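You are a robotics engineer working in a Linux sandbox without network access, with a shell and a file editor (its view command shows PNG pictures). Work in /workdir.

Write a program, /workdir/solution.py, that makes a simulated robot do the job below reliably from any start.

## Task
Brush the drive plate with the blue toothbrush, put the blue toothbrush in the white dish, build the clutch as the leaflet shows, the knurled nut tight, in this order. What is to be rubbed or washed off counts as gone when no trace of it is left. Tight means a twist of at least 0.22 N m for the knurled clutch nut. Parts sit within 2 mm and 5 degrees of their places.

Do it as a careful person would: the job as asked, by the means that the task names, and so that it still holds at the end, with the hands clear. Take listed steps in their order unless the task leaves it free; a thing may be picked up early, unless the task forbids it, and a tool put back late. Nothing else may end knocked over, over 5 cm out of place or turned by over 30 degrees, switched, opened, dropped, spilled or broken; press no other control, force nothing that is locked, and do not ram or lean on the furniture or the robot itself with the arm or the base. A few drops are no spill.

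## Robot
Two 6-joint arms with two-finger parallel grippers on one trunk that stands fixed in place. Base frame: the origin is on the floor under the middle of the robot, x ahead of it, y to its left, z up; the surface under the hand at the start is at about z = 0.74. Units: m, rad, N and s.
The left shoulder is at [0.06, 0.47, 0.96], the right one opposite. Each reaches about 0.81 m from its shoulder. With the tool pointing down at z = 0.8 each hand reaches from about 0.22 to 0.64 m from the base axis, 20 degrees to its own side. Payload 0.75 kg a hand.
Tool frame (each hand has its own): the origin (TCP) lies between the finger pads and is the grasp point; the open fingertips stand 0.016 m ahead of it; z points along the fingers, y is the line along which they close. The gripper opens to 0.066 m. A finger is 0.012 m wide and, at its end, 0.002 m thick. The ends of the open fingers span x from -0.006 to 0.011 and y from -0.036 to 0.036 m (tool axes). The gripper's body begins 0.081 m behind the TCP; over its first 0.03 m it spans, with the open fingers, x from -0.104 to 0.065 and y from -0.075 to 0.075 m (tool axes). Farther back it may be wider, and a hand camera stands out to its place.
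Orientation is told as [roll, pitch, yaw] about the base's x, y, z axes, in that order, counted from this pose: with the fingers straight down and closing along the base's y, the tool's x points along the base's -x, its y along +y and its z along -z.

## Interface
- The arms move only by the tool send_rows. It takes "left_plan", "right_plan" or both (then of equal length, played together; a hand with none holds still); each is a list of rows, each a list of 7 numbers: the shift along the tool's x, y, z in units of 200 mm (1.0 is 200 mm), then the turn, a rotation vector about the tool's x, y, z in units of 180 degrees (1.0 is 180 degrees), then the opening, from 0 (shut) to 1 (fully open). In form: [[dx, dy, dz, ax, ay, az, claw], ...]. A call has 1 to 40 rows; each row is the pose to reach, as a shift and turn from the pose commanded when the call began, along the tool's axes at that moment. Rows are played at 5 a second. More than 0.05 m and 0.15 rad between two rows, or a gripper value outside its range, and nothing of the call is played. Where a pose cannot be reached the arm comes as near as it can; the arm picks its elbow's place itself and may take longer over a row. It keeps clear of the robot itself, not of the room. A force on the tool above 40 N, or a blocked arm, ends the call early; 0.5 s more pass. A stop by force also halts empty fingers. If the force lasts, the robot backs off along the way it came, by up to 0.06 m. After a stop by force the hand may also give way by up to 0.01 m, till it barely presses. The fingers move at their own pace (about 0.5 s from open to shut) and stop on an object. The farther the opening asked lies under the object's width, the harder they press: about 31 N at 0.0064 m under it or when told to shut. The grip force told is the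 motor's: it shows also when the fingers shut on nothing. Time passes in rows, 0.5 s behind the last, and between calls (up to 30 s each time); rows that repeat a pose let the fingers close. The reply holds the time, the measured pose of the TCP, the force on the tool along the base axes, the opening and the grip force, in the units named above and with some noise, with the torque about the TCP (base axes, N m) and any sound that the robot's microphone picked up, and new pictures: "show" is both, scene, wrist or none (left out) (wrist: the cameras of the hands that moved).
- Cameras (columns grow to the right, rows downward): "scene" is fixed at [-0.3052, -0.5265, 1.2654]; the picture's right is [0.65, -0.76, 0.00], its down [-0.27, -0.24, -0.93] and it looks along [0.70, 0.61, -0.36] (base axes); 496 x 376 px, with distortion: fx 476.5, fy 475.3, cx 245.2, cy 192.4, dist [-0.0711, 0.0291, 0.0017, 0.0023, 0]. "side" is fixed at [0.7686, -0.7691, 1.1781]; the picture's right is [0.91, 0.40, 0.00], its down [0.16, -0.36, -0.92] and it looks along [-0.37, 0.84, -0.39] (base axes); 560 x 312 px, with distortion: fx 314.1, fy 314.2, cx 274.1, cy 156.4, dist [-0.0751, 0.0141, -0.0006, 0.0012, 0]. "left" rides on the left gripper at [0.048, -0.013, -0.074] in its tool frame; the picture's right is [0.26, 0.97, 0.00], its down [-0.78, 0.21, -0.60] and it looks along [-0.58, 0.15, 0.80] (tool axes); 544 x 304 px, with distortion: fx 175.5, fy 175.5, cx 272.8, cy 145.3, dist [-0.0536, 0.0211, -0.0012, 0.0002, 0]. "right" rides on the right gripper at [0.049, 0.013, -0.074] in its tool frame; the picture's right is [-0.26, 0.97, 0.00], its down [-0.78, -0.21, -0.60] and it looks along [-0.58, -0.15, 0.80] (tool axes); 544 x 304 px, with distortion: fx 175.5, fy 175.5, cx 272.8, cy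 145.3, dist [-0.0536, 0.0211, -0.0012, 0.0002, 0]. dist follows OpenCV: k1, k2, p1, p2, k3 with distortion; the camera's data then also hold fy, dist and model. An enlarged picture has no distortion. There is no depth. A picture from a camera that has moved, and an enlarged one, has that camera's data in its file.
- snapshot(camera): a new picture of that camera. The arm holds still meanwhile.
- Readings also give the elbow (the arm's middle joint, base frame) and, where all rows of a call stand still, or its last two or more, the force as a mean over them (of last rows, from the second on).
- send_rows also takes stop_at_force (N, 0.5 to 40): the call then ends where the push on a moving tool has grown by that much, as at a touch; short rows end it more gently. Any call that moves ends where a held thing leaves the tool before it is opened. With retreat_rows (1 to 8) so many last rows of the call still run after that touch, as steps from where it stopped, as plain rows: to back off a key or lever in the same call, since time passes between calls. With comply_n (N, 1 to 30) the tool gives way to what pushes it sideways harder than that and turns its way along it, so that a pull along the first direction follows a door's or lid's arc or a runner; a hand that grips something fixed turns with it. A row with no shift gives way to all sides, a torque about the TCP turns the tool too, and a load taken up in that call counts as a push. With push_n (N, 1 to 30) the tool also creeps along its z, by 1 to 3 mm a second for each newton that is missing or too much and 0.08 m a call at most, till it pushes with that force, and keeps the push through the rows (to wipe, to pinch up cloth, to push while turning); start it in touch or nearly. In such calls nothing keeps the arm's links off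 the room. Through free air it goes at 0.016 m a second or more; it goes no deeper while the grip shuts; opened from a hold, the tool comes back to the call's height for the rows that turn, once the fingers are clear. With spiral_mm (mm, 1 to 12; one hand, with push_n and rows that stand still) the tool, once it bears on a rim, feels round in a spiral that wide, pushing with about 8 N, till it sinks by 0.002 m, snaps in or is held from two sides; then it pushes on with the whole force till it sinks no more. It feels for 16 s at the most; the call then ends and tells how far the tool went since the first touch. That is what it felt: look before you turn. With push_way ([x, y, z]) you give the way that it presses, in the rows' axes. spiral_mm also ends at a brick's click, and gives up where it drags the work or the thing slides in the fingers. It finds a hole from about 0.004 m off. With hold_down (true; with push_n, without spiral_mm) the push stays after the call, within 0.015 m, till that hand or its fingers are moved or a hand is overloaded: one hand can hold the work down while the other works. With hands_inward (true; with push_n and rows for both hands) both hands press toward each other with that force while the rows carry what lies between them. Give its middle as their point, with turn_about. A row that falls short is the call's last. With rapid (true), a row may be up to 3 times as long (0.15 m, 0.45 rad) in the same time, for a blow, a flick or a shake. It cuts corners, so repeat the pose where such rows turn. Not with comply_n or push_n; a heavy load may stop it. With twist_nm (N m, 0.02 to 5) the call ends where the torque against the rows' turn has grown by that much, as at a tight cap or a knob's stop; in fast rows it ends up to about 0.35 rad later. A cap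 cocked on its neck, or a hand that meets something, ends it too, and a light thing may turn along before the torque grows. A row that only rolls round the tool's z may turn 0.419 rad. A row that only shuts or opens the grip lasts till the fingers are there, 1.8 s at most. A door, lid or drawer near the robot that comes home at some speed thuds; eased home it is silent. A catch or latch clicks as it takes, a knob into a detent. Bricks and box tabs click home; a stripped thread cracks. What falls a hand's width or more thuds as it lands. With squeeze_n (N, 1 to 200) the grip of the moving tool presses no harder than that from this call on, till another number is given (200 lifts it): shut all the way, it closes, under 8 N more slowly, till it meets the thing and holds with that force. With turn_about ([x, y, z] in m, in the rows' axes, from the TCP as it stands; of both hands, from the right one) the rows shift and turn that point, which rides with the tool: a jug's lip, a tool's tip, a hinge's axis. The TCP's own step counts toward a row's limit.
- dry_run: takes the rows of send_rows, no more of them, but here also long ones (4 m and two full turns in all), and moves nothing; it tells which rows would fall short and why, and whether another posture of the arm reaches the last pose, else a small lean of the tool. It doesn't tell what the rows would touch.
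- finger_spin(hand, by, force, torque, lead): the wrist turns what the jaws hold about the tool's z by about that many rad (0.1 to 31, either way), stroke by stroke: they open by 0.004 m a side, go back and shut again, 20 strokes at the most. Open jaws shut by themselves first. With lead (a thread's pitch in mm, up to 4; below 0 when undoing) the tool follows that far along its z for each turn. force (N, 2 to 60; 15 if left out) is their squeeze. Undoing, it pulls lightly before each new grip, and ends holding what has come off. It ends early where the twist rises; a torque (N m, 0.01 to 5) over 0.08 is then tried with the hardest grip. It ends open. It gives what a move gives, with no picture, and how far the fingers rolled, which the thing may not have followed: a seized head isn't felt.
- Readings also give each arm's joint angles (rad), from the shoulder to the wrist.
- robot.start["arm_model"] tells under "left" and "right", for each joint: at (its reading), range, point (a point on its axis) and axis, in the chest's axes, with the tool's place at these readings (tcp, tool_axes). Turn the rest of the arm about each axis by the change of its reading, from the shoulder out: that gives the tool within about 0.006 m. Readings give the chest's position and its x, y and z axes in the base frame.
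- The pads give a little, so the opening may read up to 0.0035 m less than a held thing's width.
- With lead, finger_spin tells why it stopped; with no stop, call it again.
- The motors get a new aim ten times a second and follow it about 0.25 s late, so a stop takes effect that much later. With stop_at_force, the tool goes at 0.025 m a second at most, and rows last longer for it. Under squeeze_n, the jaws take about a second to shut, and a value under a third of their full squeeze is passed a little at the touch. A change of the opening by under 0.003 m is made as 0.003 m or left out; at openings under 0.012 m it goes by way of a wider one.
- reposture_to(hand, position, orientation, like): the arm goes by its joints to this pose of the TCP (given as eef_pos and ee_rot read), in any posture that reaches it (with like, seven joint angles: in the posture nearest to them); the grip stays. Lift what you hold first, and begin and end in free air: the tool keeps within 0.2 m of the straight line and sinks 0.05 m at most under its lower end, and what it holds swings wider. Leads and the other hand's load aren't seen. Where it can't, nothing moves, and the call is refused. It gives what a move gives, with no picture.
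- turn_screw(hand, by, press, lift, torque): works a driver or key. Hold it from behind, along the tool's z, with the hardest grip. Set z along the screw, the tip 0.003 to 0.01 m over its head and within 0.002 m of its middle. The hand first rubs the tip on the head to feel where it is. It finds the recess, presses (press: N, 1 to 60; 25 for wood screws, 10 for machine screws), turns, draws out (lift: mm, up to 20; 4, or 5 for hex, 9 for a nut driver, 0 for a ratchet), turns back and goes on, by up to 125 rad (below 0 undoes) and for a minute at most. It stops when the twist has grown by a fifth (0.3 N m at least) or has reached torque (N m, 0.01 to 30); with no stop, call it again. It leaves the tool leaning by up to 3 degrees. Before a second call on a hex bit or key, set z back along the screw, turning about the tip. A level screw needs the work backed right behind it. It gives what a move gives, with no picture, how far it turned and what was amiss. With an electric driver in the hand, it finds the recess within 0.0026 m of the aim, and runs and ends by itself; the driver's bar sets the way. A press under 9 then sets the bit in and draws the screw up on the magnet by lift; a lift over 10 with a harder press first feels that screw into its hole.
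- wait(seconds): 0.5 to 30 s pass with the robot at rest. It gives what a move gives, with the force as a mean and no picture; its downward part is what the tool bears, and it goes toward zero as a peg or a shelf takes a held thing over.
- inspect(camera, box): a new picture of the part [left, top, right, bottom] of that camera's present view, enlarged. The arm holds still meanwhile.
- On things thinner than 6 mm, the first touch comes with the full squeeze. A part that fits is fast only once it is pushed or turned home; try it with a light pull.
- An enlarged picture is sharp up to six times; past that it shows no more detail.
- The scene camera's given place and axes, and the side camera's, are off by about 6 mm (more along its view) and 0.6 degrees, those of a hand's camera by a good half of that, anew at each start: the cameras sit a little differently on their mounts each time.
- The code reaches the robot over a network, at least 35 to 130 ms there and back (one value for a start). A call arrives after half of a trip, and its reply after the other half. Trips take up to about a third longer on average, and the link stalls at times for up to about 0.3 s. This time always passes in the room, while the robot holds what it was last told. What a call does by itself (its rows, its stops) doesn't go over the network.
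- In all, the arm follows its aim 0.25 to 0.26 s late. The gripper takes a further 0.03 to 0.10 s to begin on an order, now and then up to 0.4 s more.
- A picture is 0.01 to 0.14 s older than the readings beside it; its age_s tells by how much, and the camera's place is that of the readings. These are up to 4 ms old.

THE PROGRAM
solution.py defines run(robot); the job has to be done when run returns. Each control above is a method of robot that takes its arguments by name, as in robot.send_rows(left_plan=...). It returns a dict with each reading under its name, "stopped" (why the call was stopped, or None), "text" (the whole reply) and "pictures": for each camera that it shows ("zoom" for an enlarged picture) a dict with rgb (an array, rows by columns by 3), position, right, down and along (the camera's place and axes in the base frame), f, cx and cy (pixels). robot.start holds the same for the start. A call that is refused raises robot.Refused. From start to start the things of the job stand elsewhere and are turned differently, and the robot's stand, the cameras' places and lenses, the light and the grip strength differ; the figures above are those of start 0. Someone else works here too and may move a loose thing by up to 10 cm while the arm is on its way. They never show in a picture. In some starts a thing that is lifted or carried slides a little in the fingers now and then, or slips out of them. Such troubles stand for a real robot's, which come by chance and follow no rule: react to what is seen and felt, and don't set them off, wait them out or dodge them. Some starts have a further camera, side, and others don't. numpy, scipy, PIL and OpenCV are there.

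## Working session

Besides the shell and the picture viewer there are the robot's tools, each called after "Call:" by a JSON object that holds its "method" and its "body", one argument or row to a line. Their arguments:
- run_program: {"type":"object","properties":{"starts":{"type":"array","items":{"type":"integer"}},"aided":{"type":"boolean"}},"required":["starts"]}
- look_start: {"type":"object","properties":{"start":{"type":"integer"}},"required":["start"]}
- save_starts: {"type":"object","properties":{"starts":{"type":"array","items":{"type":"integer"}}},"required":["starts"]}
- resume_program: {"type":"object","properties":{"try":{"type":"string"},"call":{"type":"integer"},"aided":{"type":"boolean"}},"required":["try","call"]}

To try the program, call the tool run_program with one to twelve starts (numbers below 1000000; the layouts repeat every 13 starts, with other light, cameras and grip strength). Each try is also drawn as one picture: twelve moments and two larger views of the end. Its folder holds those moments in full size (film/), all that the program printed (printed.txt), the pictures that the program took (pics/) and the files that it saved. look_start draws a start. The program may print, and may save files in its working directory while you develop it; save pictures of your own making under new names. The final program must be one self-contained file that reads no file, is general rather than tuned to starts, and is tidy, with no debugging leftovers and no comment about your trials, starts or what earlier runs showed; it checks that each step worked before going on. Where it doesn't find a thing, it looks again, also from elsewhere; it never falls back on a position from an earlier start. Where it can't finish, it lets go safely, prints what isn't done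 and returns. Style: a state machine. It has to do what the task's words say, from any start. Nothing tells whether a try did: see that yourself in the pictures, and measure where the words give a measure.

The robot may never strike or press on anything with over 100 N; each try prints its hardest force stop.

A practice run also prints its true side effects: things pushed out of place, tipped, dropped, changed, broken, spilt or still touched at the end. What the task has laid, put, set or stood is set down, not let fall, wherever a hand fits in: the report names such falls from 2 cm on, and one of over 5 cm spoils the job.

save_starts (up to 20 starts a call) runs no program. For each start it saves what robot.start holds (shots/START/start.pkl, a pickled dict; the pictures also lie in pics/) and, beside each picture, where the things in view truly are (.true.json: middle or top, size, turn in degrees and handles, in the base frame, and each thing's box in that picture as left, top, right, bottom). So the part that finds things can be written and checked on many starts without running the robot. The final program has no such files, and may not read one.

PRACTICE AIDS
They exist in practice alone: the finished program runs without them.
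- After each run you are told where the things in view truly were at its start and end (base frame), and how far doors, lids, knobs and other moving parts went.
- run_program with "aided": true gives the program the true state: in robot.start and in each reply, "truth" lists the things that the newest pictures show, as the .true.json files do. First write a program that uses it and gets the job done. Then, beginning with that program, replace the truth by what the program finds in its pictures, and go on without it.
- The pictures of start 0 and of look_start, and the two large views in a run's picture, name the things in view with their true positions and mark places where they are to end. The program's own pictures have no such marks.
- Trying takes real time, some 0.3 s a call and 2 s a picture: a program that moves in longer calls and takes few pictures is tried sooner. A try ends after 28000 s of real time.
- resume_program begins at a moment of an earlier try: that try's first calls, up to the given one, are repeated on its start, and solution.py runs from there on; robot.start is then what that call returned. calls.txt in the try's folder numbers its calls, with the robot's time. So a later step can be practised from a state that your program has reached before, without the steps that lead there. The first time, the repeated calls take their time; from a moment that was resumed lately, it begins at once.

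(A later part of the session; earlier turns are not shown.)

```bash
cd /workdir && cat src/e_view.py src/f_hand.py
```

```text
# ----------------------------------------------------------------------------- pictures

class View:
    """An enlarged (pinhole) picture. Poses of things are given in its camera's frame."""

    def __init__(self, picture):
        self.rgb = picture["rgb"]
        self.f, self.centre = picture["f"], np.array([picture["cx"], picture["cy"]])
        axes = np.column_stack([picture["right"], picture["down"], picture["along"]])
        self.told = pose(picture["position"], Rotation.from_matrix(axes).as_matrix())
        self.size = np.array(self.rgb.shape[1::-1])
        self.smooth = cv2.GaussianBlur(np.sqrt(self.rgb.astype(np.float32) + 4) * 8, (0, 0), 0.7)
        self.free = np.ones(self.rgb.shape[:2], np.uint8)
        self._slopes = {}

    def pixels(self, points):
        return self.centre + self.f * points[..., :2] / np.maximum(points[..., 2:], 1e-4)

    def rays(self, pixels):
        pixels = np.asarray(pixels, float)
        return np.concatenate([(pixels - self.centre) / self.f, np.ones_like(pixels[..., :1])], -1)

    def open_at(self, pixels, border=3):
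        inside = np.all((pixels > border) & (pixels < self.size - 1 - border), -1)
        index = np.clip(np.round(pixels), 0, self.size - 1).astype(int)
        return inside & (self.free[index[..., 1], index[..., 0]] > 0)

    def sample(self, pixels, image=None):
        pixels = pixels.astype(np.float32)
        return cv2.remap(self.smooth if image is None else image, pixels[..., 0], pixels[..., 1],
                         cv2.INTER_LINEAR, borderMode=cv2.BORDER_REPLICATE)

    def outline(self, shape, T, others=()):
        """The visible edge points of a shape: points, pixels, normals, weights, plain sides."""
        points, tangents, weight, plain = shape.edges(inv(T)[:3, 3])
        points, tangents = move(T, points), tangents @ T[:3, :3].T
        pixels = self.pixels(points)
        along = self.pixels(points + 1e-4 * tangents) - pixels
        seen = np.linalg.norm(along, axis=1) * points[:, 2] / (self.f * 1e-4)
        weight = weight * self.open_at(pixels) * np.minimum(1, 1.5 * seen) * (points[:, 2] > 0.02)
        for other, place in others:
            back = inv(place)
            weight = weight * ~other.hides(move(back, points), back[:3, 3], 0.4 * MM)
        return points, pixels, unit(along)[:, ::-1] * [-1, 1], weight, plain

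    def edges_across(self, pixels, normals, plain, reach):
        """Offsets along the normals at which the picture has an edge, and their strengths."""
        offsets = np.arange(-reach - 6.5, reach + 6.6, 0.5)
        tangents = normals[:, ::-1] * [1, -1]
        line = pixels[:, None] + offsets[:, None] * normals[:, None]
        profile = sum(self.sample(line + side * tangents[:, None]) for side in (-2, -1, 0, 1, 2)) / 5
        slope = np.linalg.norm(profile[:, 3:] - profile[:, :-3], axis=2) / 1.5
        before, here, after = slope[:, 10:-12], slope[:, 11:-11], slope[:, 12:-10]
        peak = (here > before) & (here >= after)
        fine = 0.25 * (before - after) / np.minimum(before - 2 * here + after, -1e-6)
        mean = cv2.blur(slope, (7, 1))
        beside = np.where(plain[:, None] > 0, mean[:, 19:-3], mean[:, 3:-19]) * np.abs(plain[:, None])
        return (offsets[12:-13] + 0.25 + np.clip(fine, -0.3, 0.3),
                peak * here ** 2 / (here ** 2 + EDGE_SLOPE ** 2 + (5 * beside) ** 2))

    def slopes(self, blur):
        """For each of eight directions, how strongly an edge runs across it near each pixel."""
        if blur not in self._slopes:
            image = cv2.GaussianBlur(self.smooth, (0, 0), 0.7)
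            gx, gy = (cv2.Sobel(image, cv2.CV_32F, *d) / 8 for d in ((1, 0), (0, 1)))
            total = np.sum(gx * gx + gy * gy, 2)
            maps = []
            for angle in np.arange(8) * np.pi / 8:
                across = np.sum((gx * np.cos(angle) + gy * np.sin(angle)) ** 2, 2)
                strength = (2 * across - total).clip(0) / (total + EDGE_SLOPE ** 2)
                strength = np.where(self.free > 0, strength, 0.15).astype(np.float32)
                maps.append(cv2.GaussianBlur(strength, (0, 0), blur)
                            - 0.6 * cv2.GaussianBlur(strength, (0, 0), 4 * blur + 4))
            self._slopes[blur] = np.array(maps)
        return self._slopes[blur]

    def match(self, shape, T, reach, others=(), blur=1.0):
        """The best score of the shape's outline within reach pixels, and the pose there."""
        _, pixels, normals, weight, _ = self.outline(shape, T, others)
        use = weight > 0
        if use.sum() < 6:
            return -1.0, T
        reach = int(reach)
        maps = np.pad(self.slopes(blur), ((0, 0), (reach, reach), (reach, reach)))
        bins = np.round(np.arctan2(normals[:, 1], normals[:, 0]) * 8 / np.pi).astype(int) % 8
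        score = np.zeros((2 * reach + 1, 2 * reach + 1), np.float32)
        for (u, v), k, w in zip(np.round(pixels[use]).astype(int), bins[use], weight[use]):
            score += w * maps[k, v:v + 2 * reach + 1, u:u + 2 * reach + 1]
        v, u = np.unravel_index(np.argmax(score), score.shape)
        middle = np.average(pixels[use], 0, weight[use])
        old, new = unit(self.rays(middle)), unit(self.rays(middle + [u - reach, v - reach]))
        return float(score[v, u] / weight.sum()), pose(axes=rot(np.cross(old, new))) @ T


EDGE_SLOPE = 3.0


class Fit:
    """A fitted pose, with the share of the outline found and the information it carries."""

    def __init__(self, T, share, count, information):
        self.T, self.share, self.count, self.information = T, share, count, information


def refine(shape, T, sights, spread, reach=6.0, anchor=None):
    """Fit the pose T of a shape to its edges in one or more pictures.

    sights: (view, pose of T's frame in that camera, [(hiding shape, pose in T's frame)]).
    spread: how far the pose may lie from the anchor, along and about the shape's own axes.
    """
    anchor = T if anchor is None else anchor
    prior = np.diag(1 / np.square(spread)) if np.ndim(spread) == 1 else np.linalg.inv(spread)
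    widths = [w for w in (reach / 2, reach / 3) if w > 1.6] + [1.6, 1.0, 0.7]
    share = count = 0.0
    information = np.zeros((6, 6))
    for width in widths:
        found = []
        for view, frame, others in sights:
            placed = frame @ T
            points, pixels, normals, weight, plain = view.outline(
                shape, placed, [(s, frame @ P) for s, P in others])
            use = weight > 0
            if not use.any():
                continue
            points, normals = points[use], normals[use]
            push = np.c_[normals, -np.sum(normals * points[:, :2], 1) / points[:, 2]]
            push = (push * view.f / points[:, 2:]) @ placed[:3, :3]
            jacobian = np.c_[push, np.cross(move(inv(placed), points), push)]
            found.append((jacobian, weight[use],
                          *view.edges_across(pixels[use], normals, plain[use], np.ceil(2.5 * width))))
        if not found:
            return Fit(T, 0.0, 0.0, information)
        jacobian, weight, offsets, strength = (np.concatenate(part) for part in zip(*found))
        step, away = np.zeros(6), step_of(inv(anchor) @ T)
        for _ in range(6):
            miss = offsets - (jacobian @ step)[:, None]
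            belief = strength * np.exp(-0.5 * (miss / width) ** 2)
            total = belief.sum(1)
            trust = weight * total / (total + 0.15) / (2 * width) ** 2
            target = np.sum(belief * offsets, 1) / (total + 1e-9)
            information = jacobian.T @ (jacobian * trust[:, None])
            step = np.linalg.solve(information + prior, jacobian.T @ (trust * target) - prior @ away)
        T = T @ nudge(step)
        near = np.max(strength * (np.abs(miss) < 1.0), 1) > 0.3
        count = float(weight @ near)
        share = count / weight.sum()
    return Fit(T, share, count, information)



def locate(view, shape, T, spread, others=()):
    """Seek a shape round the pose T, as far as the covariance `spread` allows, and fit it."""
    doubt = np.sqrt(np.diag(spread))
    reach = min(110, 3 + 3 * doubt[:2].max() * view.f / T[2, 3])
    span = min(3 * doubt[5], shape.period / 2)
    scales = (0.94, 0.97, 1, 1.03, 1.06) if doubt[2] > 3 * MM else (1,)

    def turns(step):
        return np.linspace(-span, span, 1 + 2 * int(np.ceil(span / step - 0.5))) if span > step / 2 else [0.0]

    def best(poses, reach):
        return max((view.match(shape, P, reach, others, 1.2) for P in poses), key=lambda found: found[0])

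    score, found = best((pose(T[:3, 3] * scale, T[:3, :3]) @ flat(0, 0, 0, turn)
                         for scale in scales for turn in turns(max(span / 4, 4 * DEG))), reach)
    if span > 10 * DEG:
        middle = found @ flat(0, 0, 0, -yaw_of(inv(T) @ found))
        score, found = best((middle @ flat(0, 0, 0, turn) for turn in turns(2.5 * DEG)), 5)
    anchor = T @ flat(0, 0, 0, yaw_of(inv(T) @ found) if span > 10 * DEG else 0)
    fit = refine(shape, found, [(view, np.eye(4), others)], spread, 6, anchor)
    fit.score = score
    return fit

# ----------------------------------------------------------------------------- the hand

OPENING = 66 * MM
TIP = np.array([3.2, 0.0, 16.0]) * MM       # middle of the fingertips' ends, in the tool frame


def finger_corners(width, side):
    """Corners of a finger's front part: four at the tip, then four farther back."""
    corners = np.array([[-1.8, -0.1, 16], [8.2, -0.1, 16], [8.2, 1.57, 16], [-1.8, 1.57, 16],
                        [-14.8, 3.5, -21.5], [15.7, 3.5, -21.5], [15.7, 18.7, -21.5],
                        [-14.8, 18.7, -21.5]]) * MM
    return (corners + [0, width / 2, 0]) * [1, side, 1]


def finger_points(width):
    """Points all over both fingers, those of the tips first."""
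    corners = np.array([finger_corners(width, side) for side in (1, -1)]).reshape(2, 2, 4, 3)
    corners = np.concatenate([corners, (corners + np.roll(corners, 1, 2)) / 2], 2)
    tip, back = corners[:, 0].reshape(-1, 3), corners[:, 1].reshape(-1, 3)
    return np.vstack([tip + t * (back - tip) for t in (0, 0.15, 0.3, 0.45, 0.6, 0.75, 0.9, 1.05, 1.2, 1.4, 1.7)])


def body_points():
    """Points on the front of the gripper's body and of its camera."""
    front = [(x, y, -81) for x in np.linspace(-104, 65, 10) for y in np.linspace(-75, 75, 9)]
    back = [(x, y, -111) for x in (-104, 65) for y in np.linspace(-75, 75, 9)]
    camera = [(x, y, z) for x, z in ((35, -78), (62, -60)) for y in np.linspace(-35, 35, 5)]
    return np.array(front + back + camera) * MM


BODY = body_points()


def leaning(heading, tilt):
    """The tool's axes when the fingers point down and, by the tilt, toward the heading."""
    return rot(UP * heading) @ rot([0, -tilt, 0]) @ FINGERS_DOWN


def finger_shape(width, mount):
    """The outline of both fingers as their camera sees it."""
    shape = Shape(2 * np.pi)
    for side in (1, -1):
        corners = finger_corners(width, side)
        seen = move(inv(mount), corners)
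        hull = cv2.convexHull((seen[:, :2] / seen[:, 2:]).astype(np.float32), returnPoints=False)
        for a, b in zip(hull.ravel(), np.roll(hull.ravel(), -1)):
            if min(a, b) < 4:
                shape.line(corners[a] / MM, corners[b] / MM, 8 if max(a, b) < 4 else 24, plain=0)
    return shape


def mask(view, points):
    """Strike the hull of some points out of a picture."""
    hull = cv2.convexHull(np.round(view.pixels(points).clip(-2e4, 2e4)).astype(np.int32))
    cv2.fillConvexPoly(view.free, hull, 0)


def mask_fingers(view, width, mount, margin=1.0 * MM):
    """Strike the fingers out of a picture from their camera."""
    for side in (1, -1):
        corners = finger_corners(width, side)
        back = corners[4:] + 0.9 * (corners[4:] - corners[:4]) + [0, side * 8 * MM, 0]
        mask(view, move(inv(mount), np.r_[corners, back]))
    size = 2 * int(margin * view.f / 0.1 + 1.5) + 1
    view.free = cv2.erode(view.free, cv2.getStructuringElement(cv2.MORPH_ELLIPSE, (size, size)))
```

```bash
cd /workdir && cat src/g_arm.py src/h_map.py src/i_chart.py
```

```text
# ----------------------------------------------------------------------------- the arms

class Arm:
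    """One arm: its readings, the errors found in them, and its moves.

    Poses are true ones. `errors` holds the joints' offsets (6), the base's shift and
    tilt (5) and the camera's place on its mount (6).
    """

    ERROR_SPREAD = np.r_[np.array([1.2, 1, 1, 4, 1.5, 4]) * DEG, np.array([3, 3, 4]) * MM,
                         np.full(2, 0.3 * DEG), np.full(3, 3 * MM), np.full(3, 0.4 * DEG)]
    PLAY = np.array([0.09, 0.72, 0.36, 0.08, 0.15, 0.1]) * DEG    # lag of each joint by friction
    SAG = np.array([0, -0.5, 0.05, 0, -0.18, 0]) * DEG            # and by the arm's weight
    RUN_UP = np.array([0.2, 0.3, 0.4, 0.5, 0.5, 0.5]) * DEG
    STRETCH = 0.594

    def __init__(self, robot, name):
        self.robot, self.name = robot, name
        start = robot.start
        self.chain = Chain(start["arm_model"][name], np.array(start["chest position"]).round(2))
        self.lens = start["pictures"][name]
        self.read(start)
        self.told_mount = inv(self.told) @ View(self.lens).told
        self.errors = np.zeros(len(self.ERROR_SPREAD))
        self.claw = min(1.0, self.width / OPENING + 0.01)
        self.lag = np.c_[self.SAG, self.PLAY]           # per joint: steady part, part by direction
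        self.lag_doubt = np.array([np.diag([0.5 * DEG, 0.25 * p]) ** 2 for p in self.PLAY])
        self.side = np.zeros(6)                         # which way each joint last went
        self.aim, self.goal = self.told, self.q

    def read(self, reply):
        axes = Rotation.from_euler("xyz", reply[self.name + "_ee_rot"]).as_matrix() @ FINGERS_DOWN
        self.told = pose(reply[self.name + "_eef_pos"], axes)
        self.q = self.chain.inverse(self.told)
        self.width = reply[self.name + "_width"]
        self.force = np.array(reply[self.name + "_wrist_force"])
        self.torque = np.array(reply[self.name + "_torque"])
        self.reply = reply

    # -- the calibrated model

    @property
    def base(self):
        foot = self.chain.shoulder
        return pose(foot) @ nudge(np.r_[self.errors[6:11], 0]) @ pose(-foot)

    @property
    def mount(self):
        return self.told_mount @ nudge(self.errors[11:])

    def tool_at(self, q):
        return self.base @ self.chain.forward(q + self.errors[:6])[0]

    @property
    def tool(self):
        return self.tool_at(self.q)

    def joints_for(self, T):
        return self.chain.inverse(inv(self.base) @ T) - self.errors[:6]

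    def camera_at(self, q):
        """The camera's pose, and its twist about the origin per joint angle and per error."""
        T, points, axes = self.chain.forward(q + self.errors[:6])
        camera = self.base @ T @ self.mount
        by_joint = np.c_[np.cross(points, axes), axes].T
        by_base = carry(pose(self.chain.shoulder))[:, :5]
        return camera, by_joint, np.c_[by_joint, by_base, carry(camera)]

    def strain(self, T):
        """How awkward a pose is for the arm; infinite if it is out of reach."""
        told = inv(self.base) @ T
        stretch = self.chain.stretch(told)
        if not 0.17 < stretch < self.STRETCH:
            return np.inf
        q = self.chain.inverse(told) - self.errors[:6]
        low, high = self.chain.limits.T
        if np.any((q < low + 0.1) | (q > high - 0.1)) or q[4] < 0.3 or abs(q[3]) > 1.7:
            return np.inf
        return (max(0, (stretch - 0.56) / 0.034) ** 2 + max(0, (0.8 - q[4]) / 0.4) ** 2
                + 0.5 * q[3] ** 2 + 0.1 * q[5] ** 2)

    # -- moves

    def send(self, route, learn=None, **options):
        """Play joint angles as rows, each led by the lag that its joints will have."""
        aims, last, pace = [], self.aim, 3 if options.get("rapid") else 1
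        for q in route:
            self.side = np.clip(self.side + (q - self.goal) / (0.06 * DEG), -1, 1)
            self.goal = q
            aim = self.chain.forward(q + self.lag[:, 0] + self.lag[:, 1] * self.side)[0]
            step = step_of(inv(last) @ aim)
            count = 1 + int(max(length(step[:3]) / 0.048, length(step[3:]) / 0.145) / pace)
            aims += [last @ nudge(step * (k + 1) / count) for k in range(count)]
            last = aim
        rows = []
        for aim in aims:
            step = step_of(inv(self.aim) @ aim)
            rows.append([*(step[:3] / 0.2).tolist(), *(step[3:] / np.pi).tolist(), self.claw])
            if len(rows) == 40 or length(step[3:]) > 2.5 or aim is aims[-1]:
                self.read(self.robot.send_rows(**{self.name + "_plan": rows}, **options))
                self.aim, rows = aim, []
                if self.reply["stopped"] or "commanded pose is now" in self.reply["text"]:
                    self.resume()
                    return False
        if learn is not None:
            self.learn(learn)
        return True

    def resume(self):
        """Take up from the readings after the robot has moved the arm by itself."""
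        self.side, self.goal, self.aim = np.zeros(6), self.q, self.told
        self.lag_doubt[:, 0, 0] += (0.3 * self.PLAY) ** 2

    def learn(self, travel):
        """Correct the joints' lags by how far they came to rest from their goal."""
        for j, miss in enumerate(self.goal - self.q):
            doubt, h = self.lag_doubt[j], np.array([1.0, self.side[j]])
            doubt[0, 0] += (0.1 * DEG) ** 2 * (0.5 + 10 * travel)
            gain = doubt @ h / (h @ doubt @ h + (0.13 * DEG) ** 2)
            self.lag[j] += gain * np.clip(miss, -2 * DEG, 2 * DEG)
            doubt -= np.outer(gain, h @ doubt)
        self.lag[:, 1] = np.clip(self.lag[:, 1], 0.3 * self.PLAY, 2 * self.PLAY)

    def line(self, T, step, start=None):
        """Joint angles along a straight line of the tool."""
        start = self.tool_at(self.goal) if start is None else start
        shift, turn = T[:3, 3] - start[:3, 3], rotvec(T @ inv(start))
        count = int(np.ceil(max(length(shift) / step, length(turn) / 0.13, 1)))
        return [self.joints_for(pose(start[:3, 3] + shift * t, rot(turn * t) @ start[:3, :3]))
                for t in np.arange(1, count + 1) / count]

    def sweep(self, q):
        """Joint angles along a straight line of the joints."""
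        change = q - self.goal
        count = int(np.ceil(max(np.abs(change) @ [0.65, 0.65, 0.4, 0.2, 0.2, 0] / 0.035,
                                length(change) / 0.12, 1)))
        return list(self.goal + np.outer(np.arange(1, count + 1) / count, change))

    def slide(self, T, step, **options):
        route = self.line(T, step)
        return self.send(route + route[-1:], **options)

    def stroke(self, T, height, free=False):
        """Come down on a pose from above. The joints stick, so each takes a run-up and arrives
        from a known side. A stroke that touches nothing teaches how far they lag."""
        top = shifted(T, UP * height)
        down, first = self.line(T, 4 * MM, top), self.joints_for(top)
        start = first - np.where(down[-1] >= first, 1, -1) * self.RUN_UP
        route = self.line(top, 8 * MM)[:-1] + [start, start, first] + down + down[-1:]
        return self.send(route, learn=0.1 if free else None)

    def miss(self, T, point=TIP):
        """By what a point of the hand is off from where it would be at this pose."""
        return move(self.tool, point) - move(T, point)

    def poise(self, T, point=TIP, within=0.7 * MM):
        """Repeat strokes in free air until they end close to the pose."""
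        for _ in range(4):
            if not self.stroke(T, 9 * MM, free=True):
                return False
            if length(self.miss(T, point)) < within:
                break
        return True

    def ease(self):
        """Take the strain off the shoulder, which would else creep on or keep pressing."""
        self.side[1] = 0.0
        self.goal = np.r_[self.goal[0], self.q[1], self.goal[2:]]

    def raised(self, T, lift):
        """The pose that much higher, drawn in as far as the arm's reach demands."""
        inward = unit(np.r_[(self.chain.shoulder - T[:3, 3])[:2], 0])
        for pull in np.arange(0, 0.2, 0.003):
            high = shifted(T, UP * lift + inward * pull)
            if self.chain.stretch(inv(self.base) @ high) < self.STRETCH + 3 * MM:
                break
        return high

    def grip(self, width, rows=4, **options):
        self.claw = float(np.clip(width / OPENING, 0, 1))
        return self.send([self.goal] * rows, **options)

    def bearing(self, point):
        """The direction from the shoulder to a point."""
        return np.arctan2(*(point - self.chain.shoulder)[1::-1])

    # -- pictures

    def look(self, points=None, margin=0.1, zoom=6.0):
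        """A picture from the hand's camera, enlarged round points given in the camera's frame."""
        size = np.array(self.lens["rgb"].shape[1::-1], float)
        low, span = np.zeros(2), size
        if points is not None:
            xy = points[:, :2] / np.maximum(points[:, 2:], 0.02)
            square = np.minimum(np.sum(xy ** 2, 1, keepdims=True), 3)
            xy *= 1 + self.lens["dist"][0] * square + self.lens["dist"][1] * square ** 2
            pixels = np.clip(xy * self.lens["f"] + [self.lens["cx"], self.lens["cy"]], 0, size)
            span = size * np.clip(np.max(np.ptp(pixels, axis=0) / size) * (1 + margin), 1 / zoom, 1)
            low = np.clip((pixels.min(0) + pixels.max(0) - span) / 2, 0, size - span)
        box = [int(v) for v in np.round(np.r_[low, low + span])]
        view = View(self.robot.inspect(camera=self.name, box=box)["pictures"]["zoom"])
        view.q = self.chain.inverse(view.told @ inv(self.told_mount))
        return view



# ----------------------------------------------------------------------------- self-calibration

class Spot:
    """Where a part lies flat and at rest: x, y and yaw are found, z is known."""

    def __init__(self, T, z):
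        self.place, self.z = np.array([T[0, 3], T[1, 3], yaw_of(T)]), z

    @property
    def T(self):
        return flat(self.place[0], self.place[1], self.z, self.place[2])


class Calibration:
    """Finds an arm's errors and the parts' places together, from all that its camera has seen."""

    JOINT_NOISE = np.array([0.03, 0.03, 0.04, 0.1, 0.1, 0.1]) * DEG

    def __init__(self, arm):
        self.arm, self.spots, self.sightings = arm, [], []
        self.count = len(arm.errors)
        self.weight, self.mean = np.diag(arm.ERROR_SPREAD ** -2), np.zeros(self.count)
        self.solve()

    def columns(self, spot):
        return self.count + 3 * self.spots.index(spot) + np.arange(3)

    def add_mount(self, fit):
        """Take in a fit of the fingers, which gives the tool's pose in the camera."""
        back = carry(inv(fit.T))
        information = loosened(back.T @ fit.information @ back, scatter(0.1 * MM, 0.1 * DEG))
        weight = self.weight[11:, 11:]
        measured = step_of(inv(self.arm.told_mount) @ inv(fit.T))
        self.mean[11:] = np.linalg.solve(weight + information, weight @ self.mean[11:] + information @ measured)
        weight += information
        self.solve()

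    def noise(self, by_joint, camera, T):
        """The scatter of a part's pose, in its own frame, that no calibration takes away."""
        by_joint = carry(inv(T)) @ by_joint * self.JOINT_NOISE
        depth = np.r_[(inv(T) @ camera)[:3, 3] * 0.003, 0, 0, 0]
        return by_joint @ by_joint.T + np.outer(depth, depth) + scatter(0.15 * MM, 0.1 * DEG)

    def doubt(self, view, T, spot=None):
        """The covariance, in its own frame, of a part's pose as foretold for a picture."""
        camera, by_joint, by_error = self.arm.camera_at(view.q)
        jacobian, columns = -carry(inv(T)) @ by_error, np.arange(self.count)
        if spot in self.spots:
            jacobian, columns = np.c_[jacobian, self.by_place(T)], np.r_[columns, self.columns(spot)]
        return (jacobian @ self.covariance[np.ix_(columns, columns)] @ jacobian.T
                + self.noise(by_joint, camera, T))

    @staticmethod
    def by_place(T):
        jacobian = np.zeros((6, 3))
        jacobian[:3, :2], jacobian[5, 2] = T[:2, :3].T, 1.0
        return jacobian

    def add(self, view, spot, fit):
        if spot not in self.spots:
            self.spots.append(spot)
        camera, by_joint, _ = self.arm.camera_at(view.q)
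        self.sightings.append((view.q, spot, fit.T, loosened(fit.information, self.noise(by_joint, camera, spot.T))))
        self.solve()

    def swing(self, angle):
        """Turn all about the arm's first joint, which an arm cannot tell from its own pictures."""
        foot = self.arm.chain.shoulder
        turn = pose(foot, rot(UP * angle)) @ pose(-foot)
        for errors in (self.arm.errors, self.mean):
            errors[0] += angle * np.sign(self.arm.chain.axes[0, 2])
        for spot in self.spots:
            spot.place = Spot(turn @ spot.T, spot.z).place
        self.solve()
        return turn

    def solve(self):
        arm, own = self.arm, np.arange(self.count)
        size = self.count + 3 * len(self.spots)
        for _ in range(5):
            normal, pull = np.eye(size) * 25.0, np.zeros(size)
            normal[np.ix_(own, own)] += self.weight
            pull[own] += self.weight @ (self.mean - arm.errors)
            for q, spot, seen, information in self.sightings:
                camera, _, by_error = arm.camera_at(q)
                T = spot.T
                miss = step_of(inv(camera @ seen) @ T)
                jacobian = np.c_[-carry(inv(T)) @ by_error, self.by_place(T)]
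                weighted = jacobian.T @ information / np.sqrt(1 + miss @ information @ miss / 16)
                columns = np.r_[own, self.columns(spot)]
                normal[np.ix_(columns, columns)] += weighted @ jacobian
                pull[columns] -= weighted @ miss
            self.covariance = np.linalg.inv(normal)
            step = self.covariance @ pull
            arm.errors += step[own]
            for spot in self.spots:
                spot.place += step[self.columns(spot)]
            if np.abs(step).max() < 3e-4:
                break


def scatter(shift, turn):
    """The covariance of a pose that is in doubt by this much along and about its axes."""
    return np.diag(np.r_[np.broadcast_to(shift, 3), np.broadcast_to(turn, 3)] ** 2)


def loosened(information, noise):
    """The information that is left when noise with this covariance is added."""
    return information @ np.linalg.inv(np.eye(6) + noise @ information)


# ----------------------------------------------------------------------------- finding things

def ramp(value, low, high):
    return np.clip((value - low) / (high - low), 0, 1).astype(np.float32)


class Chart:
    """The table from above, put together from pictures as it looks at one height."""

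    CELL = 1.5 * MM
    GRID = np.stack(np.meshgrid(np.arange(0.15, 0.88, CELL), np.arange(-0.55, 0.8, CELL), indexing="ij"), -1)

    def __init__(self, shots, height):
        ground = np.dstack([self.GRID, np.full(self.GRID.shape[:2], TABLE + height)])
        total, weight = 0.0, 0.0
        for view, camera in shots:
            points = move(inv(camera), ground)
            pixels = view.pixels(points)
            seen = view.open_at(pixels) & (points[..., 2] > 0.05)
            colour = np.log(view.sample(pixels, view.rgb).astype(np.float32) + 6)
            share = seen * (0.3 / np.linalg.norm(points, axis=2)) ** 4
            total = total + (colour - np.median(colour[share > 0.2 * share.max()], 0)) * share[..., None]
            weight = weight + share
        image = (total / (weight[..., None] + 1e-9)).astype(np.float32)
        red, green, blue = np.moveaxis(image, 2, 0)
        self.white = ramp(image.min(2), 0.25, 0.45)
        self.slate = ramp(blue - red, 0.15, 0.4)
        self.blue = ramp(blue - green, 0.25, 0.5)
        self.green = ramp(green - np.maximum(red, blue), 0.1, 0.35)
        self.orange = ramp(red - blue, 0.35, 0.65)
        slope = (cv2.Sobel(image, cv2.CV_32F, 0, 1) + 1j * cv2.Sobel(image, cv2.CV_32F, 1, 0)) / 8
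        whole = cv2.erode((weight > 0).astype(np.uint8), np.ones((3, 3)))
        self.edges = whole * np.sum(slope ** 2, 2) / (np.sum(np.abs(slope) ** 2, 2) + 0.05 ** 2)

    def window(self, reach):
        """The places round a cell, in mm and as complex numbers."""
        ticks = np.arange(-int(reach * MM / self.CELL), int(reach * MM / self.CELL) + 1) * self.CELL / MM
        return ticks[:, None] + 1j * ticks

    @staticmethod
    def mean(layer, weights):
        return cv2.filter2D(layer.astype(np.float32), -1, weights.astype(np.float32), borderType=cv2.BORDER_CONSTANT)

    def rim(self, radius, width=1.5):
        """How much of a circle of this radius (mm) round each cell is an edge."""
        at = self.window(radius + 3 * width)
        band = np.exp(-0.5 * ((np.abs(at) - radius) / width) ** 2)
        band = band / band.sum() * np.exp(2j * np.angle(at))
        return (self.mean(self.edges.real, band.real) + self.mean(self.edges.imag, band.imag)).clip(0)

    def ring(self, layer, inner, outer):
        radius = np.abs(self.window(outer))
        inside = (radius >= inner) & (radius <= outer)
        return self.mean(layer, inside / inside.sum())

    def box(self, layer, half, border, yaw):
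        """By how much more a box shows of a colour than its border does."""
        at = self.window(np.hypot(*half) + 2 * border) * np.exp(-1j * yaw)
        beyond = np.maximum(np.abs(at.real) - half[0], np.abs(at.imag) - half[1])
        inside, round_it = beyond < 0, (beyond > 3) & (beyond < 3 + border)
        return self.mean(layer, inside / inside.sum() - round_it / round_it.sum())

    def foot(self, yaw):
        """How well the lower edge of the white leaflet runs through each cell."""
        at = self.window(240) * np.exp(-1j * yaw)
        strip = (np.abs(at.real) < 12) & (np.abs(at.imag) < 210)
        return self.mean(self.white, 2 * strip * np.sign(at.real) / strip.sum())

    def likeness(self, kind, yaw):
        """How much each cell looks like the middle of such a thing, from 0 to 1."""
        if kind is JIG:
            return 1.5 * self.ring(self.slate, 50, 80) - 2 * self.ring(np.maximum(self.slate, self.white), 110, 130)
        if kind is PLATE:
            return np.maximum(self.rim(56.85) - self.rim(48), 1.5 * self.rim(40, 9) - self.rim(66))
        if kind in (FRICTION, STEEL):
            lining = self.ring(self.orange, 34, 46)
            return (np.sqrt(self.rim(49.7) * self.rim(30.5)) - self.rim(40)) * (
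                lining if kind is FRICTION else 1 - lining)
        if kind is COVER:
            return np.sqrt(self.rim(46.5) * (self.rim(20.6) + self.rim(14.2)) / 2) - self.rim(35)
        if kind is NUT:
            return np.sqrt(self.rim(17.5) * self.rim(6.2)) + 0.3 * self.ring(self.orange, 9, 15) - self.rim(26)
        if kind is SPRING:
            return self.ring(self.green, 0, 7) - 2 * self.ring(self.green, 18, 26)
        if kind is BRUSH:
            return self.box(self.blue, (93, 6), 9, yaw)
        return self.box(self.white, (116, 46), 15, yaw) if kind is DISH else self.foot(yaw)

    def candidates(self, kind):
        """The likely places of such things as (likeness, x, y, yaw), the likeliest first."""
        yaws = {BRUSH: np.arange(-90, 90, 4), DISH: np.arange(-90, 90, 6), LEAFLET: np.arange(-24, 25, 2)}
        yaws = np.array(yaws.get(kind, [0])) * DEG
        maps = np.array([self.likeness(kind, yaw) for yaw in yaws])
        best, found = maps.max(0), []
        while len(found) < 16 and best.max() > 0.1:
            cell = np.unravel_index(np.argmax(best), best.shape)
            found.append((float(best[cell]), *self.GRID[cell], yaws[np.argmax(maps[:, cell[0], cell[1]])]))
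            best[np.linalg.norm(self.GRID - self.GRID[cell], axis=2) < kind.radius + 8 * MM] = 0
        return found
```

```bash
cd /workdir && cat src/i_world.py src/j_plan.py src/k_hand.py
```

```text
# ----------------------------------------------------------------------------- what lies where

class Thing:
    """Something on the table, where it was last seen."""

    def __init__(self, kind, T, level=TABLE):
        self.kind, self.T = kind, T
        self.level = level          # the height that it lies flat on, if that is known
        self.spot = None            # its place in the calibration, for as long as it stays put
        self.rest = None            # what it lies on, if not on the table
        self.fitted = False

    @property
    def middle(self):
        return move(self.T, UP * self.kind.height / 2)

    @property
    def points(self):
        return move(self.T, self.kind.points)

    @property
    def lying(self):
        return tilt_of(self.T) > 45 * DEG


class World:
    """The things that are known, and the room that they leave."""

    CARRY = 45 * MM             # nothing travels lower than this over the table

    def __init__(self):
        self.things = []

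    def all(self, kind):
        return [thing for thing in self.things if thing.kind is kind]

    def one(self, kind):
        return self.all(kind)[0]

    def clearance(self, points, ignore=()):
        """How far the nearest of the points is from the table or from any thing."""
        least = points[:, 2].min() - TABLE
        for thing in self.things:
            offset = points - thing.middle
            near = points[np.sum(offset ** 2, 1) < (thing.kind.radius + thing.kind.height + 0.03) ** 2]
            if len(near) and thing not in ignore:
                least = min(least, thing.kind.shape.distance(move(inv(thing.T), near)).min())
        return least

    def lift(self, points, ignore=()):
        """How much higher the points have to be to pass over everything."""
        lift = max(0.0, TABLE + self.CARRY - points[:, 2].min())
        while lift < 0.2 and self.clearance(points + UP * lift, ignore) < 16 * MM:
            lift += 8 * MM
        return lift

    def crowding(self, T, width, ignore=()):
        """How tight a pose is for the hand; infinite if it does not fit."""
        body = move(T, BODY)
        fingers = self.clearance(move(T, finger_points(width)) + UP * 4 * MM, ignore)
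        room = self.clearance(body) if fingers > 0 else 0.0
        if room < 6 * MM:
            return np.inf
        back = max(thing.points[:, 0].max() for thing in self.things if thing.kind is not SPRING)
        return (2 * max(0, 1 - fingers / (4 * MM)) ** 2 + 2 * max(0, 1 - room / (20 * MM)) ** 2
                + max(0, (body[:, 0].max() - back) / 0.06) ** 2)

    def free_spots(self, thing, shoulders):
        """Places with room for a thing, the best for arms with these shoulders first.
        They lie between the other things, where there is sure to be table."""
        ground = np.vstack([other.points[:, :2] for other in self.things])
        outline = cv2.convexHull(ground.astype(np.float32))
        taken = np.vstack([other.points[:, :2] for other in self.things if other is not thing])
        spots = np.mgrid[0.2:0.8:0.01, -0.6:0.7:0.01].reshape(2, -1).T
        spots = spots[[cv2.pointPolygonTest(outline, tuple(spot.tolist()), False) > 0 for spot in spots]]
        room = cKDTree(taken).query(spots)[0] - thing.kind.radius
        far = np.max([np.linalg.norm(spots - shoulder[:2], axis=1) for shoulder in shoulders], 0)
        cost = 4 * (1 - room / 0.035).clip(0) ** 2 + ((far - 0.5) / 0.1).clip(0) ** 2
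        chosen = []
        for index in np.argsort(cost):
            if room[index] > 4 * MM and all(length(spots[index] - spot[:2]) > 0.025 for spot in chosen):
                chosen.append(np.r_[spots[index], TABLE])
            if len(chosen) == 6:
                break
        return chosen


# ----------------------------------------------------------------------------- grips

class Grip:
    """A way to hold a part: the tool's pose in the part's frame, and the openings for it."""

    def __init__(self, T, width, gap, cost=0.0, flush=False):
        self.T, self.width, self.opening = T, width, min(width + 2 * gap, OPENING)
        self.cost = cost
        self.flush = flush          # the fingertips stand on what the part lies on


def pinch(middle, heading, tilt, low):
    """The tool's pose that has the pads' middle line at a point, and their ends at height low."""
    pad = finger_corners(0.0, 1)[[0, 1, 5, 4]] @ leaning(0, tilt).T
    pad[:, 2] += (lift := low - pad[:, 2].min())
    across = [a[0] + (b[0] - a[0]) * (middle[2] - a[2]) / (b[2] - a[2])
              for a, b in zip(pad, np.roll(pad, -1, 0)) if (a[2] - middle[2]) * (b[2] - middle[2]) < 0]
    return flat(middle[0], middle[1], 0, heading) @ pose((-np.mean(across), 0, lift), leaning(0, tilt))


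TILTS = np.array([0, 10, 18, 25, 30, 35, 40, 45]) * DEG
HEADINGS = spokes(24)

# For the round parts: width, room beside each finger, and the choices of the fingertips'
# height, the height of the hold and their cost.
ROUND_GRIPS = {PLATE: (28.4, 9, [(18, 28, 0)]), COVER: (40, 9, [(5, 9, 0)]), NUT: (35, 9, [(3.5, 9, 0)]),
               SPRING: (10.4, 8, [(11, 17, 0), (15, 19, 1)])}
# For the discs: the inner and outer radius of the wall, at the tabs or teeth and between them.
WALL_GRIPS = {FRICTION: [(30.8, 54.45), (30.8, 49.45)], STEEL: [(26.65, 50), (30.35, 50)]}


def grips_for(thing):
    """All the ways to take a thing as it lies."""
    kind = thing.kind
    if kind is BRUSH:
        return [Grip(pinch(BRUSH_HOLD, 0, tilt, 11 * MM), 12 * MM, 10 * MM) for tilt in TILTS]
    if kind in WALL_GRIPS:
        return wall_grips(thing)
    if thing.lying:
        axis = np.arctan2(thing.T[1, 2], thing.T[0, 2])
        ground = inv(thing.T) @ flat(*thing.middle[:2], thing.middle[2] - kind.radius, axis)
        return [Grip(ground @ pinch((0, 0, kind.radius), heading, tilt, 1.5 * MM), 10.4 * MM, 8 * MM)
                for heading in spokes(2) for tilt in np.array([-30, 30, 35, 40, 45]) * DEG]
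    width, gap, holds = ROUND_GRIPS[kind]
    return [Grip(pinch((0, 0, hold * MM), heading, tilt, low * MM), width * MM, gap * MM, cost + 2 * tilt ** 2)
            for low, hold, cost in holds for tilt in TILTS for heading in HEADINGS]


def wall_grips(disc):
    """A disc is too wide for the hand, so it is taken by its wall: one finger goes into its bore."""
    kind, grips = disc.kind, []
    for index, angle in enumerate(spokes(2 * round(2 * np.pi / kind.shape.period))):
        inner, outer = np.array(WALL_GRIPS[kind][index % 2]) * MM
        middle = polar((inner + outer) / 2, angle, kind.height / 2)
        for heading in (angle + np.pi / 2, angle - np.pi / 2):
            for tilt in TILTS:
                grip = Grip(pinch(middle, heading, tilt, -1.2 * MM), outer - inner, 6 * MM, 2 * tilt ** 2)
                tips = move(disc.T @ grip.T, np.r_[finger_points(grip.opening), finger_points(grip.width)])
                if not disc.rest or disc.rest.kind.shape.distance(move(inv(disc.rest.T), tips)).min() < 3 * MM:
                    grip.T, grip.flush, grip.cost = shifted(grip.T, UP * 1.2 * MM), True, grip.cost + 2
                grips.append(grip)
    return grips


BRUSH_HOLD = np.array([66, 0, 17.5]) * MM
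BRUSH_TOE = np.array([87, 0, 4.5]) * MM
SCRUBBING = pose(axes=rot([0, 7 * DEG, 0])) @ pose(-BRUSH_TOE)      # the brush, from its bristles' tip


class Planner:
    """Chooses grips that suit both the taking and the placing."""

    def __init__(self, world):
        self.world = world

    def cost(self, arm, T, width, rise, ignore=()):
        """The cost of a pose of the tool that is come down on from a height."""
        cost = arm.strain(T)
        if cost < np.inf:
            cost += 0.3 * arm.strain(shifted(T, UP * rise))
        if cost < np.inf:
            cost += self.world.crowding(T, width, ignore)
        return cost

    def best(self, arm, thing, places, rise=30 * MM, grips=None):
        """The best grip on a thing, the best of the places for it, and their cost."""
        known, best = {}, (None, None, np.inf)
        for grip in grips or grips_for(thing):
            taking = grip.cost + self.cost(arm, thing.T @ grip.T, grip.opening, 30 * MM, [thing])
            if taking >= best[2]:
                continue
            for place in places:
                T = place @ grip.T
                key = tuple(np.round(T[:3] * 2000).ravel().astype(int))
                if key not in known:
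                    known[key] = self.cost(arm, T, grip.width + 5 * MM, rise, [thing])
                if taking + known[key] < best[2]:
                    best = grip, place, taking + known[key]
        return best


# ----------------------------------------------------------------------------- a hand at work

class Mishap(Exception):
    """A step went wrong in a way that a fresh look may mend."""


class Search:
    """Where an opening may be, given the places at which a part has met its rim."""

    GRID = np.stack(np.meshgrid(*[np.arange(-4, 4.01, 0.2)] * 2), -1) * MM

    def __init__(self, window):
        self.window = window
        self.belief = (1 + np.sum(self.GRID ** 2, -1) / MM ** 2) ** -2.0

    def missed(self, place):
        self.belief *= 1 - 0.85 * np.exp(-np.sum((self.GRID - place) ** 2, -1) / self.window ** 2)

    def best(self):
        chance = cv2.GaussianBlur(self.belief, (0, 0), 0.6 * self.window / (0.2 * MM))
        return np.r_[self.GRID[np.unravel_index(np.argmax(chance), chance.shape)], 0]


class Hand(Arm):
    """An arm at work: it looks at things, takes them and sets them down."""

    def __init__(self, robot, name, world):
        super().__init__(robot, name)
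        self.world, self.calibration = world, Calibration(self)
        self.held = None            # the thing in the hand
        self.hold = None            # the grip that was chosen for it
        self.grasp = None           # the tool's pose in that thing's frame, as last seen

    # -- travelling

    def bulk(self):
        """Points on the hand and on what it holds, in the tool frame."""
        points = np.r_[finger_points(max(self.width, self.claw * OPENING)), BODY]
        return np.r_[points, move(inv(self.grasp), self.held.kind.points)] if self.held else points

    def travel(self, T):
        """Go to a pose, as low as is safe but over everything on the way."""
        points = self.bulk()
        poses = [self.tool_at(q) for q in [self.goal] + self.sweep(self.joints_for(T))]
        lifts = np.pad([self.world.lift(move(P, points)) for P in poses], 1, "edge")
        way = [self.raised(P, lifts[k:k + 3].max()) for k, P in enumerate(poses)]
        route = self.line(way[0], 15 * MM) + [self.joints_for(way[0])] * int(lifts[0] > 10 * MM)
        for start, end in zip(way, way[1:]):
            route += self.line(end, 40 * MM, start)
        route += [route[-1]] * int(lifts[-1] > 10 * MM) + self.line(T, 12 * MM, way[-1])
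        self.need(self.send(route + route[-1:], learn=length(route[-1] - self.goal)))

    def need(self, arrived):
        """Raise a mishap if a move was cut short or the held thing has gone."""
        if self.held and self.width < 0.5 * self.hold.width:
            lost = self.let_go()
            raise Mishap(f"the {lost.kind.name} slipped out of the hand")
        if not arrived:
            raise Mishap(f"the {self.name} arm was stopped")

    def park(self):
        side = np.sign(self.chain.shoulder[1])
        self.travel(pose(self.chain.shoulder + [0.24, 0.04 * side, -0.02], leaning(0.15 * side, 0)))

    def view_pose(self, point, distance, turn=0.0, lean=0.0):
        """A pose from which the camera sees a point behind the fingers."""
        home, points = self.bearing(point), self.bulk()
        for farther in (0, 0.03, 0.06):
            for angle in sorted(np.arange(-0.3, 1.1, 0.05), key=lambda angle: abs(angle - lean)):
                R = rot(polar(angle, home - np.pi / 2)) @ leaning(home + turn, 0)
                ray = unit(R @ [-0.3, self.mount[1, 3] * (40 if self.held else -5), 1.0])
                T = pose(point - ray * (distance + farther) - R @ self.mount[:3, 3], R)
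                if self.strain(T) < 4 and self.world.clearance(move(T, points)) > 20 * MM:
                    return T
        return None

    def view(self, point, distance, turn=0.0, lean=0.0):
        """Go where the camera sees a point; False if there is no such place."""
        T = self.view_pose(point, distance, turn, lean)
        if T is not None:
            self.travel(T)
        return T is not None

    # -- looking

    def picture(self, points, margin=0.0, hide_held=False):
        """A picture enlarged round points in the room, with the fingers struck out."""
        points = (points[:, None] + polar(margin, spokes(4))).reshape(-1, 3)
        view = self.look(move(inv(self.tool @ self.mount), points))
        mask_fingers(view, self.width, self.mount)
        if hide_held:
            mask(view, move(inv(self.grasp @ self.mount), self.held.kind.points))
        return view

    def camera(self, view):
        return self.tool_at(view.q) @ self.mount

    def hiders(self, view, thing):
        """What may hide a thing, with its pose in the camera."""
        back = inv(self.camera(view))
        near = [(other.kind.shape, back @ other.T) for other in self.world.things
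                if other is not thing and other.kind.shape.solids
                and length(other.middle - thing.middle) < other.kind.radius + thing.kind.radius + 0.02]
        if self.held and self.held is not thing:
            near.append((self.held.kind.shape, inv(self.grasp @ self.mount)))
        return near

    def learn_mount(self):
        """Find how the camera sits on the hand, from the fingers in its pictures."""
        for width in (0.6 * OPENING, OPENING):
            self.grip(width)
            shape, T = finger_shape(self.width, self.mount), inv(self.mount)
            view = self.look(move(T, shape.rows[:, :3]), 0.25)
            _, found = view.match(shape, T, 0.08 * view.f, blur=1.5)
            fit = refine(shape, pose(found[:3, 3], T[:3, :3]), [(view, np.eye(4), [])],
                         scatter(4 * MM, 0.01), 10, T)
            if fit.share > 0.6:
                self.calibration.add_mount(fit)

    def sight(self, thing, doubt, turn, view=None):
        """Look at a thing that may be this far off its pose, and correct the pose.
        A large thing at a known height also improves the calibration. False if it is not there."""
        kind, calibration = thing.kind, self.calibration
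        view = view or self.picture(thing.points, 3 * doubt + 3 * MM, self.held and self.held.kind is BRUSH)
        landmark = kind in LANDMARKS and not thing.fitted and thing.level is not None
        spread = calibration.doubt(view, thing.T, thing.spot) + scatter([doubt, doubt, 0], [0, 0, turn])
        if thing.lying:
            spread = carry(pose(axes=thing.T[:3, :3].T)) @ scatter([doubt, doubt, MM], [0, DEG, turn])
            spread = spread @ carry(pose(axes=thing.T[:3, :3])) + calibration.doubt(view, thing.T)
        others = self.hiders(view, thing)
        fit = locate(view, kind.shape, inv(self.camera(view)) @ thing.T,
                     spread + scatter(2.5 * MM, DEG) * landmark, others)
        self.note("sight", view, kind, fit, thing.T)
        if fit.share < 0.5 or fit.count < 20:
            return False
        if landmark:
            if thing.spot not in calibration.spots:
                thing.spot = Spot(self.camera(view) @ fit.T, thing.level)
            calibration.add(view, thing.spot, fit)
            fit = refine(kind.shape, fit.T, [(view, np.eye(4), others)],
                         calibration.doubt(view, thing.spot.T, thing.spot), 2,
                         inv(self.camera(view)) @ thing.spot.T)
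        T = self.camera(view) @ fit.T
        thing.T = T if thing.lying else flat(*T[:3, 3], yaw_of(T))
        return True

    def note(self, *what):
        pass

    def calibrate(self, thing, distance):
        """Look at a thing from five sides, to find the errors in the arm's readings."""
        seen, doubt, turn = 0, 15 * MM, np.pi * (thing.kind is PLATE) + 4 * DEG
        for aside, lean, scale in ((0, 0, 1.1), (1.2, 0.3, 1), (-1.2, 0.15, 1), (0, 0.6, 1), (-0.3, 0.1, 0.9)):
            if self.view(thing.middle, distance * scale, aside, lean) and self.sight(thing, doubt, turn):
                seen, doubt, turn = seen + 1, 2 * MM, DEG
        return seen >= 4

    def check_hold(self, loose):
        """See how the thing lies in the hand; `loose` widens the search for it."""
        kind, G = self.held.kind, self.grasp
        self.held.T = self.tool @ inv(G)
        view = self.picture(self.held.points, 5 * MM * loose)
        pads = flat(*move(G, TIP), np.arctan2(-G[0, 1], G[1, 1]))
        spread = scatter(np.array([1, 0.3, 0.5]) * MM * loose, np.array([0.4, 1, 2]) * DEG * loose)
        fit = locate(view, kind.shape, inv(G @ self.mount), carry(pads) @ spread @ carry(pads).T,
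                     self.hiders(view, self.held))
        self.note("hold", view, kind, fit, self.held.T)
        if fit.share > 0.45 and fit.count > 12:
            self.grasp = inv(self.mount @ fit.T)
            return True
        return False

    # -- taking and setting down

    def take(self, thing, grip):
        """Come down on a thing, close on it and lift it."""
        self.claw = grip.opening / OPENING
        self.travel(shifted(thing.T @ grip.T, UP * (thing.kind.height + 14 * MM)))
        if not self.sight(thing, 2 * MM, 1.5 * DEG):
            raise Mishap(f"the {thing.kind.name} is not where it was")
        T = thing.T @ grip.T
        self.need(self.poise(shifted(T, UP * 5 * MM), within=1.0 * MM))
        for attempt in range(5):
            self.need(self.stroke(shifted(T, -UP * 1.2 * MM * grip.flush), 9 * MM, not grip.flush))
            miss = self.miss(T)
            self.note("take", miss)
            if length(miss[:2]) < 1.5 * MM and (grip.flush or abs(miss[2]) < 0.8 * MM):
                break
        if not grip.flush:
            self.ease()
        self.grip(0, 6, squeeze_n=200)
        G = inv(thing.T) @ self.tool
        self.note("closed", self.miss(T))
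        if not -4 * MM < self.width - grip.width < 2.5 * MM:
            self.release(grip.opening, 30 * MM)
            raise Mishap(f"the fingers missed the {thing.kind.name}")
        self.held, self.hold = thing, grip
        self.grasp = G @ pose((0, (inv(G) @ grip.T)[1, 3], 0))
        self.world.things.remove(thing)
        self.need(self.slide(self.raised(T, 35 * MM), 6 * MM))
        self.check_hold(2.5)

    def let_go(self):
        """Give the held thing back to the world, where the hand last had it."""
        thing, self.held = self.held, None
        thing.T, thing.spot, thing.rest, thing.level = self.tool @ inv(self.grasp), None, None, None
        self.world.things.append(thing)
        return thing

    def release(self, opening, rise):
        """Open the fingers and draw the hand straight up."""
        if self.held:
            self.let_go()
        self.ease()
        self.grip(opening)
        self.slide(self.raised(self.tool, rise), 6 * MM)

    def held_miss(self, T):
        """By what the held thing is off from a pose."""
        return (self.tool @ inv(self.grasp))[:3, 3] - T[:3, 3]

    def enter(self, gate, depth, window, tries=10):
        """Peck the held part past a rim that it meets at the pose `gate`; False if it will not go."""
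        search, bias = Search(window), np.zeros(3)
        for _ in range(tries):
            aim = search.best()
            self.need(self.stroke(shifted(gate, aim + bias - UP * depth) @ self.grasp, depth + 5 * MM))
            miss = self.held_miss(gate)
            self.note("peck", miss, aim, bias)
            if miss[2] < -0.5 * depth:
                return True
            search.missed(miss[:2])
            bias[:2] += 0.5 * (aim - miss)[:2]
        return False

    def settle(self, T):
        """Lower the held part to a pose until it bears; the height by which it stays short."""
        self.need(self.slide(shifted(T, -UP * 1.5 * MM) @ self.grasp, 3 * MM))
        for beyond in (3.5 * MM, 5.5 * MM):
            if self.held_miss(T)[2] > 1.5 * MM:
                self.need(self.slide(shifted(T, -UP * beyond) @ self.grasp, 3 * MM))
        self.note("settle", self.held_miss(T))
        return self.held_miss(T)[2]


LANDMARKS = (JIG, PLATE, FRICTION, STEEL, COVER)
```

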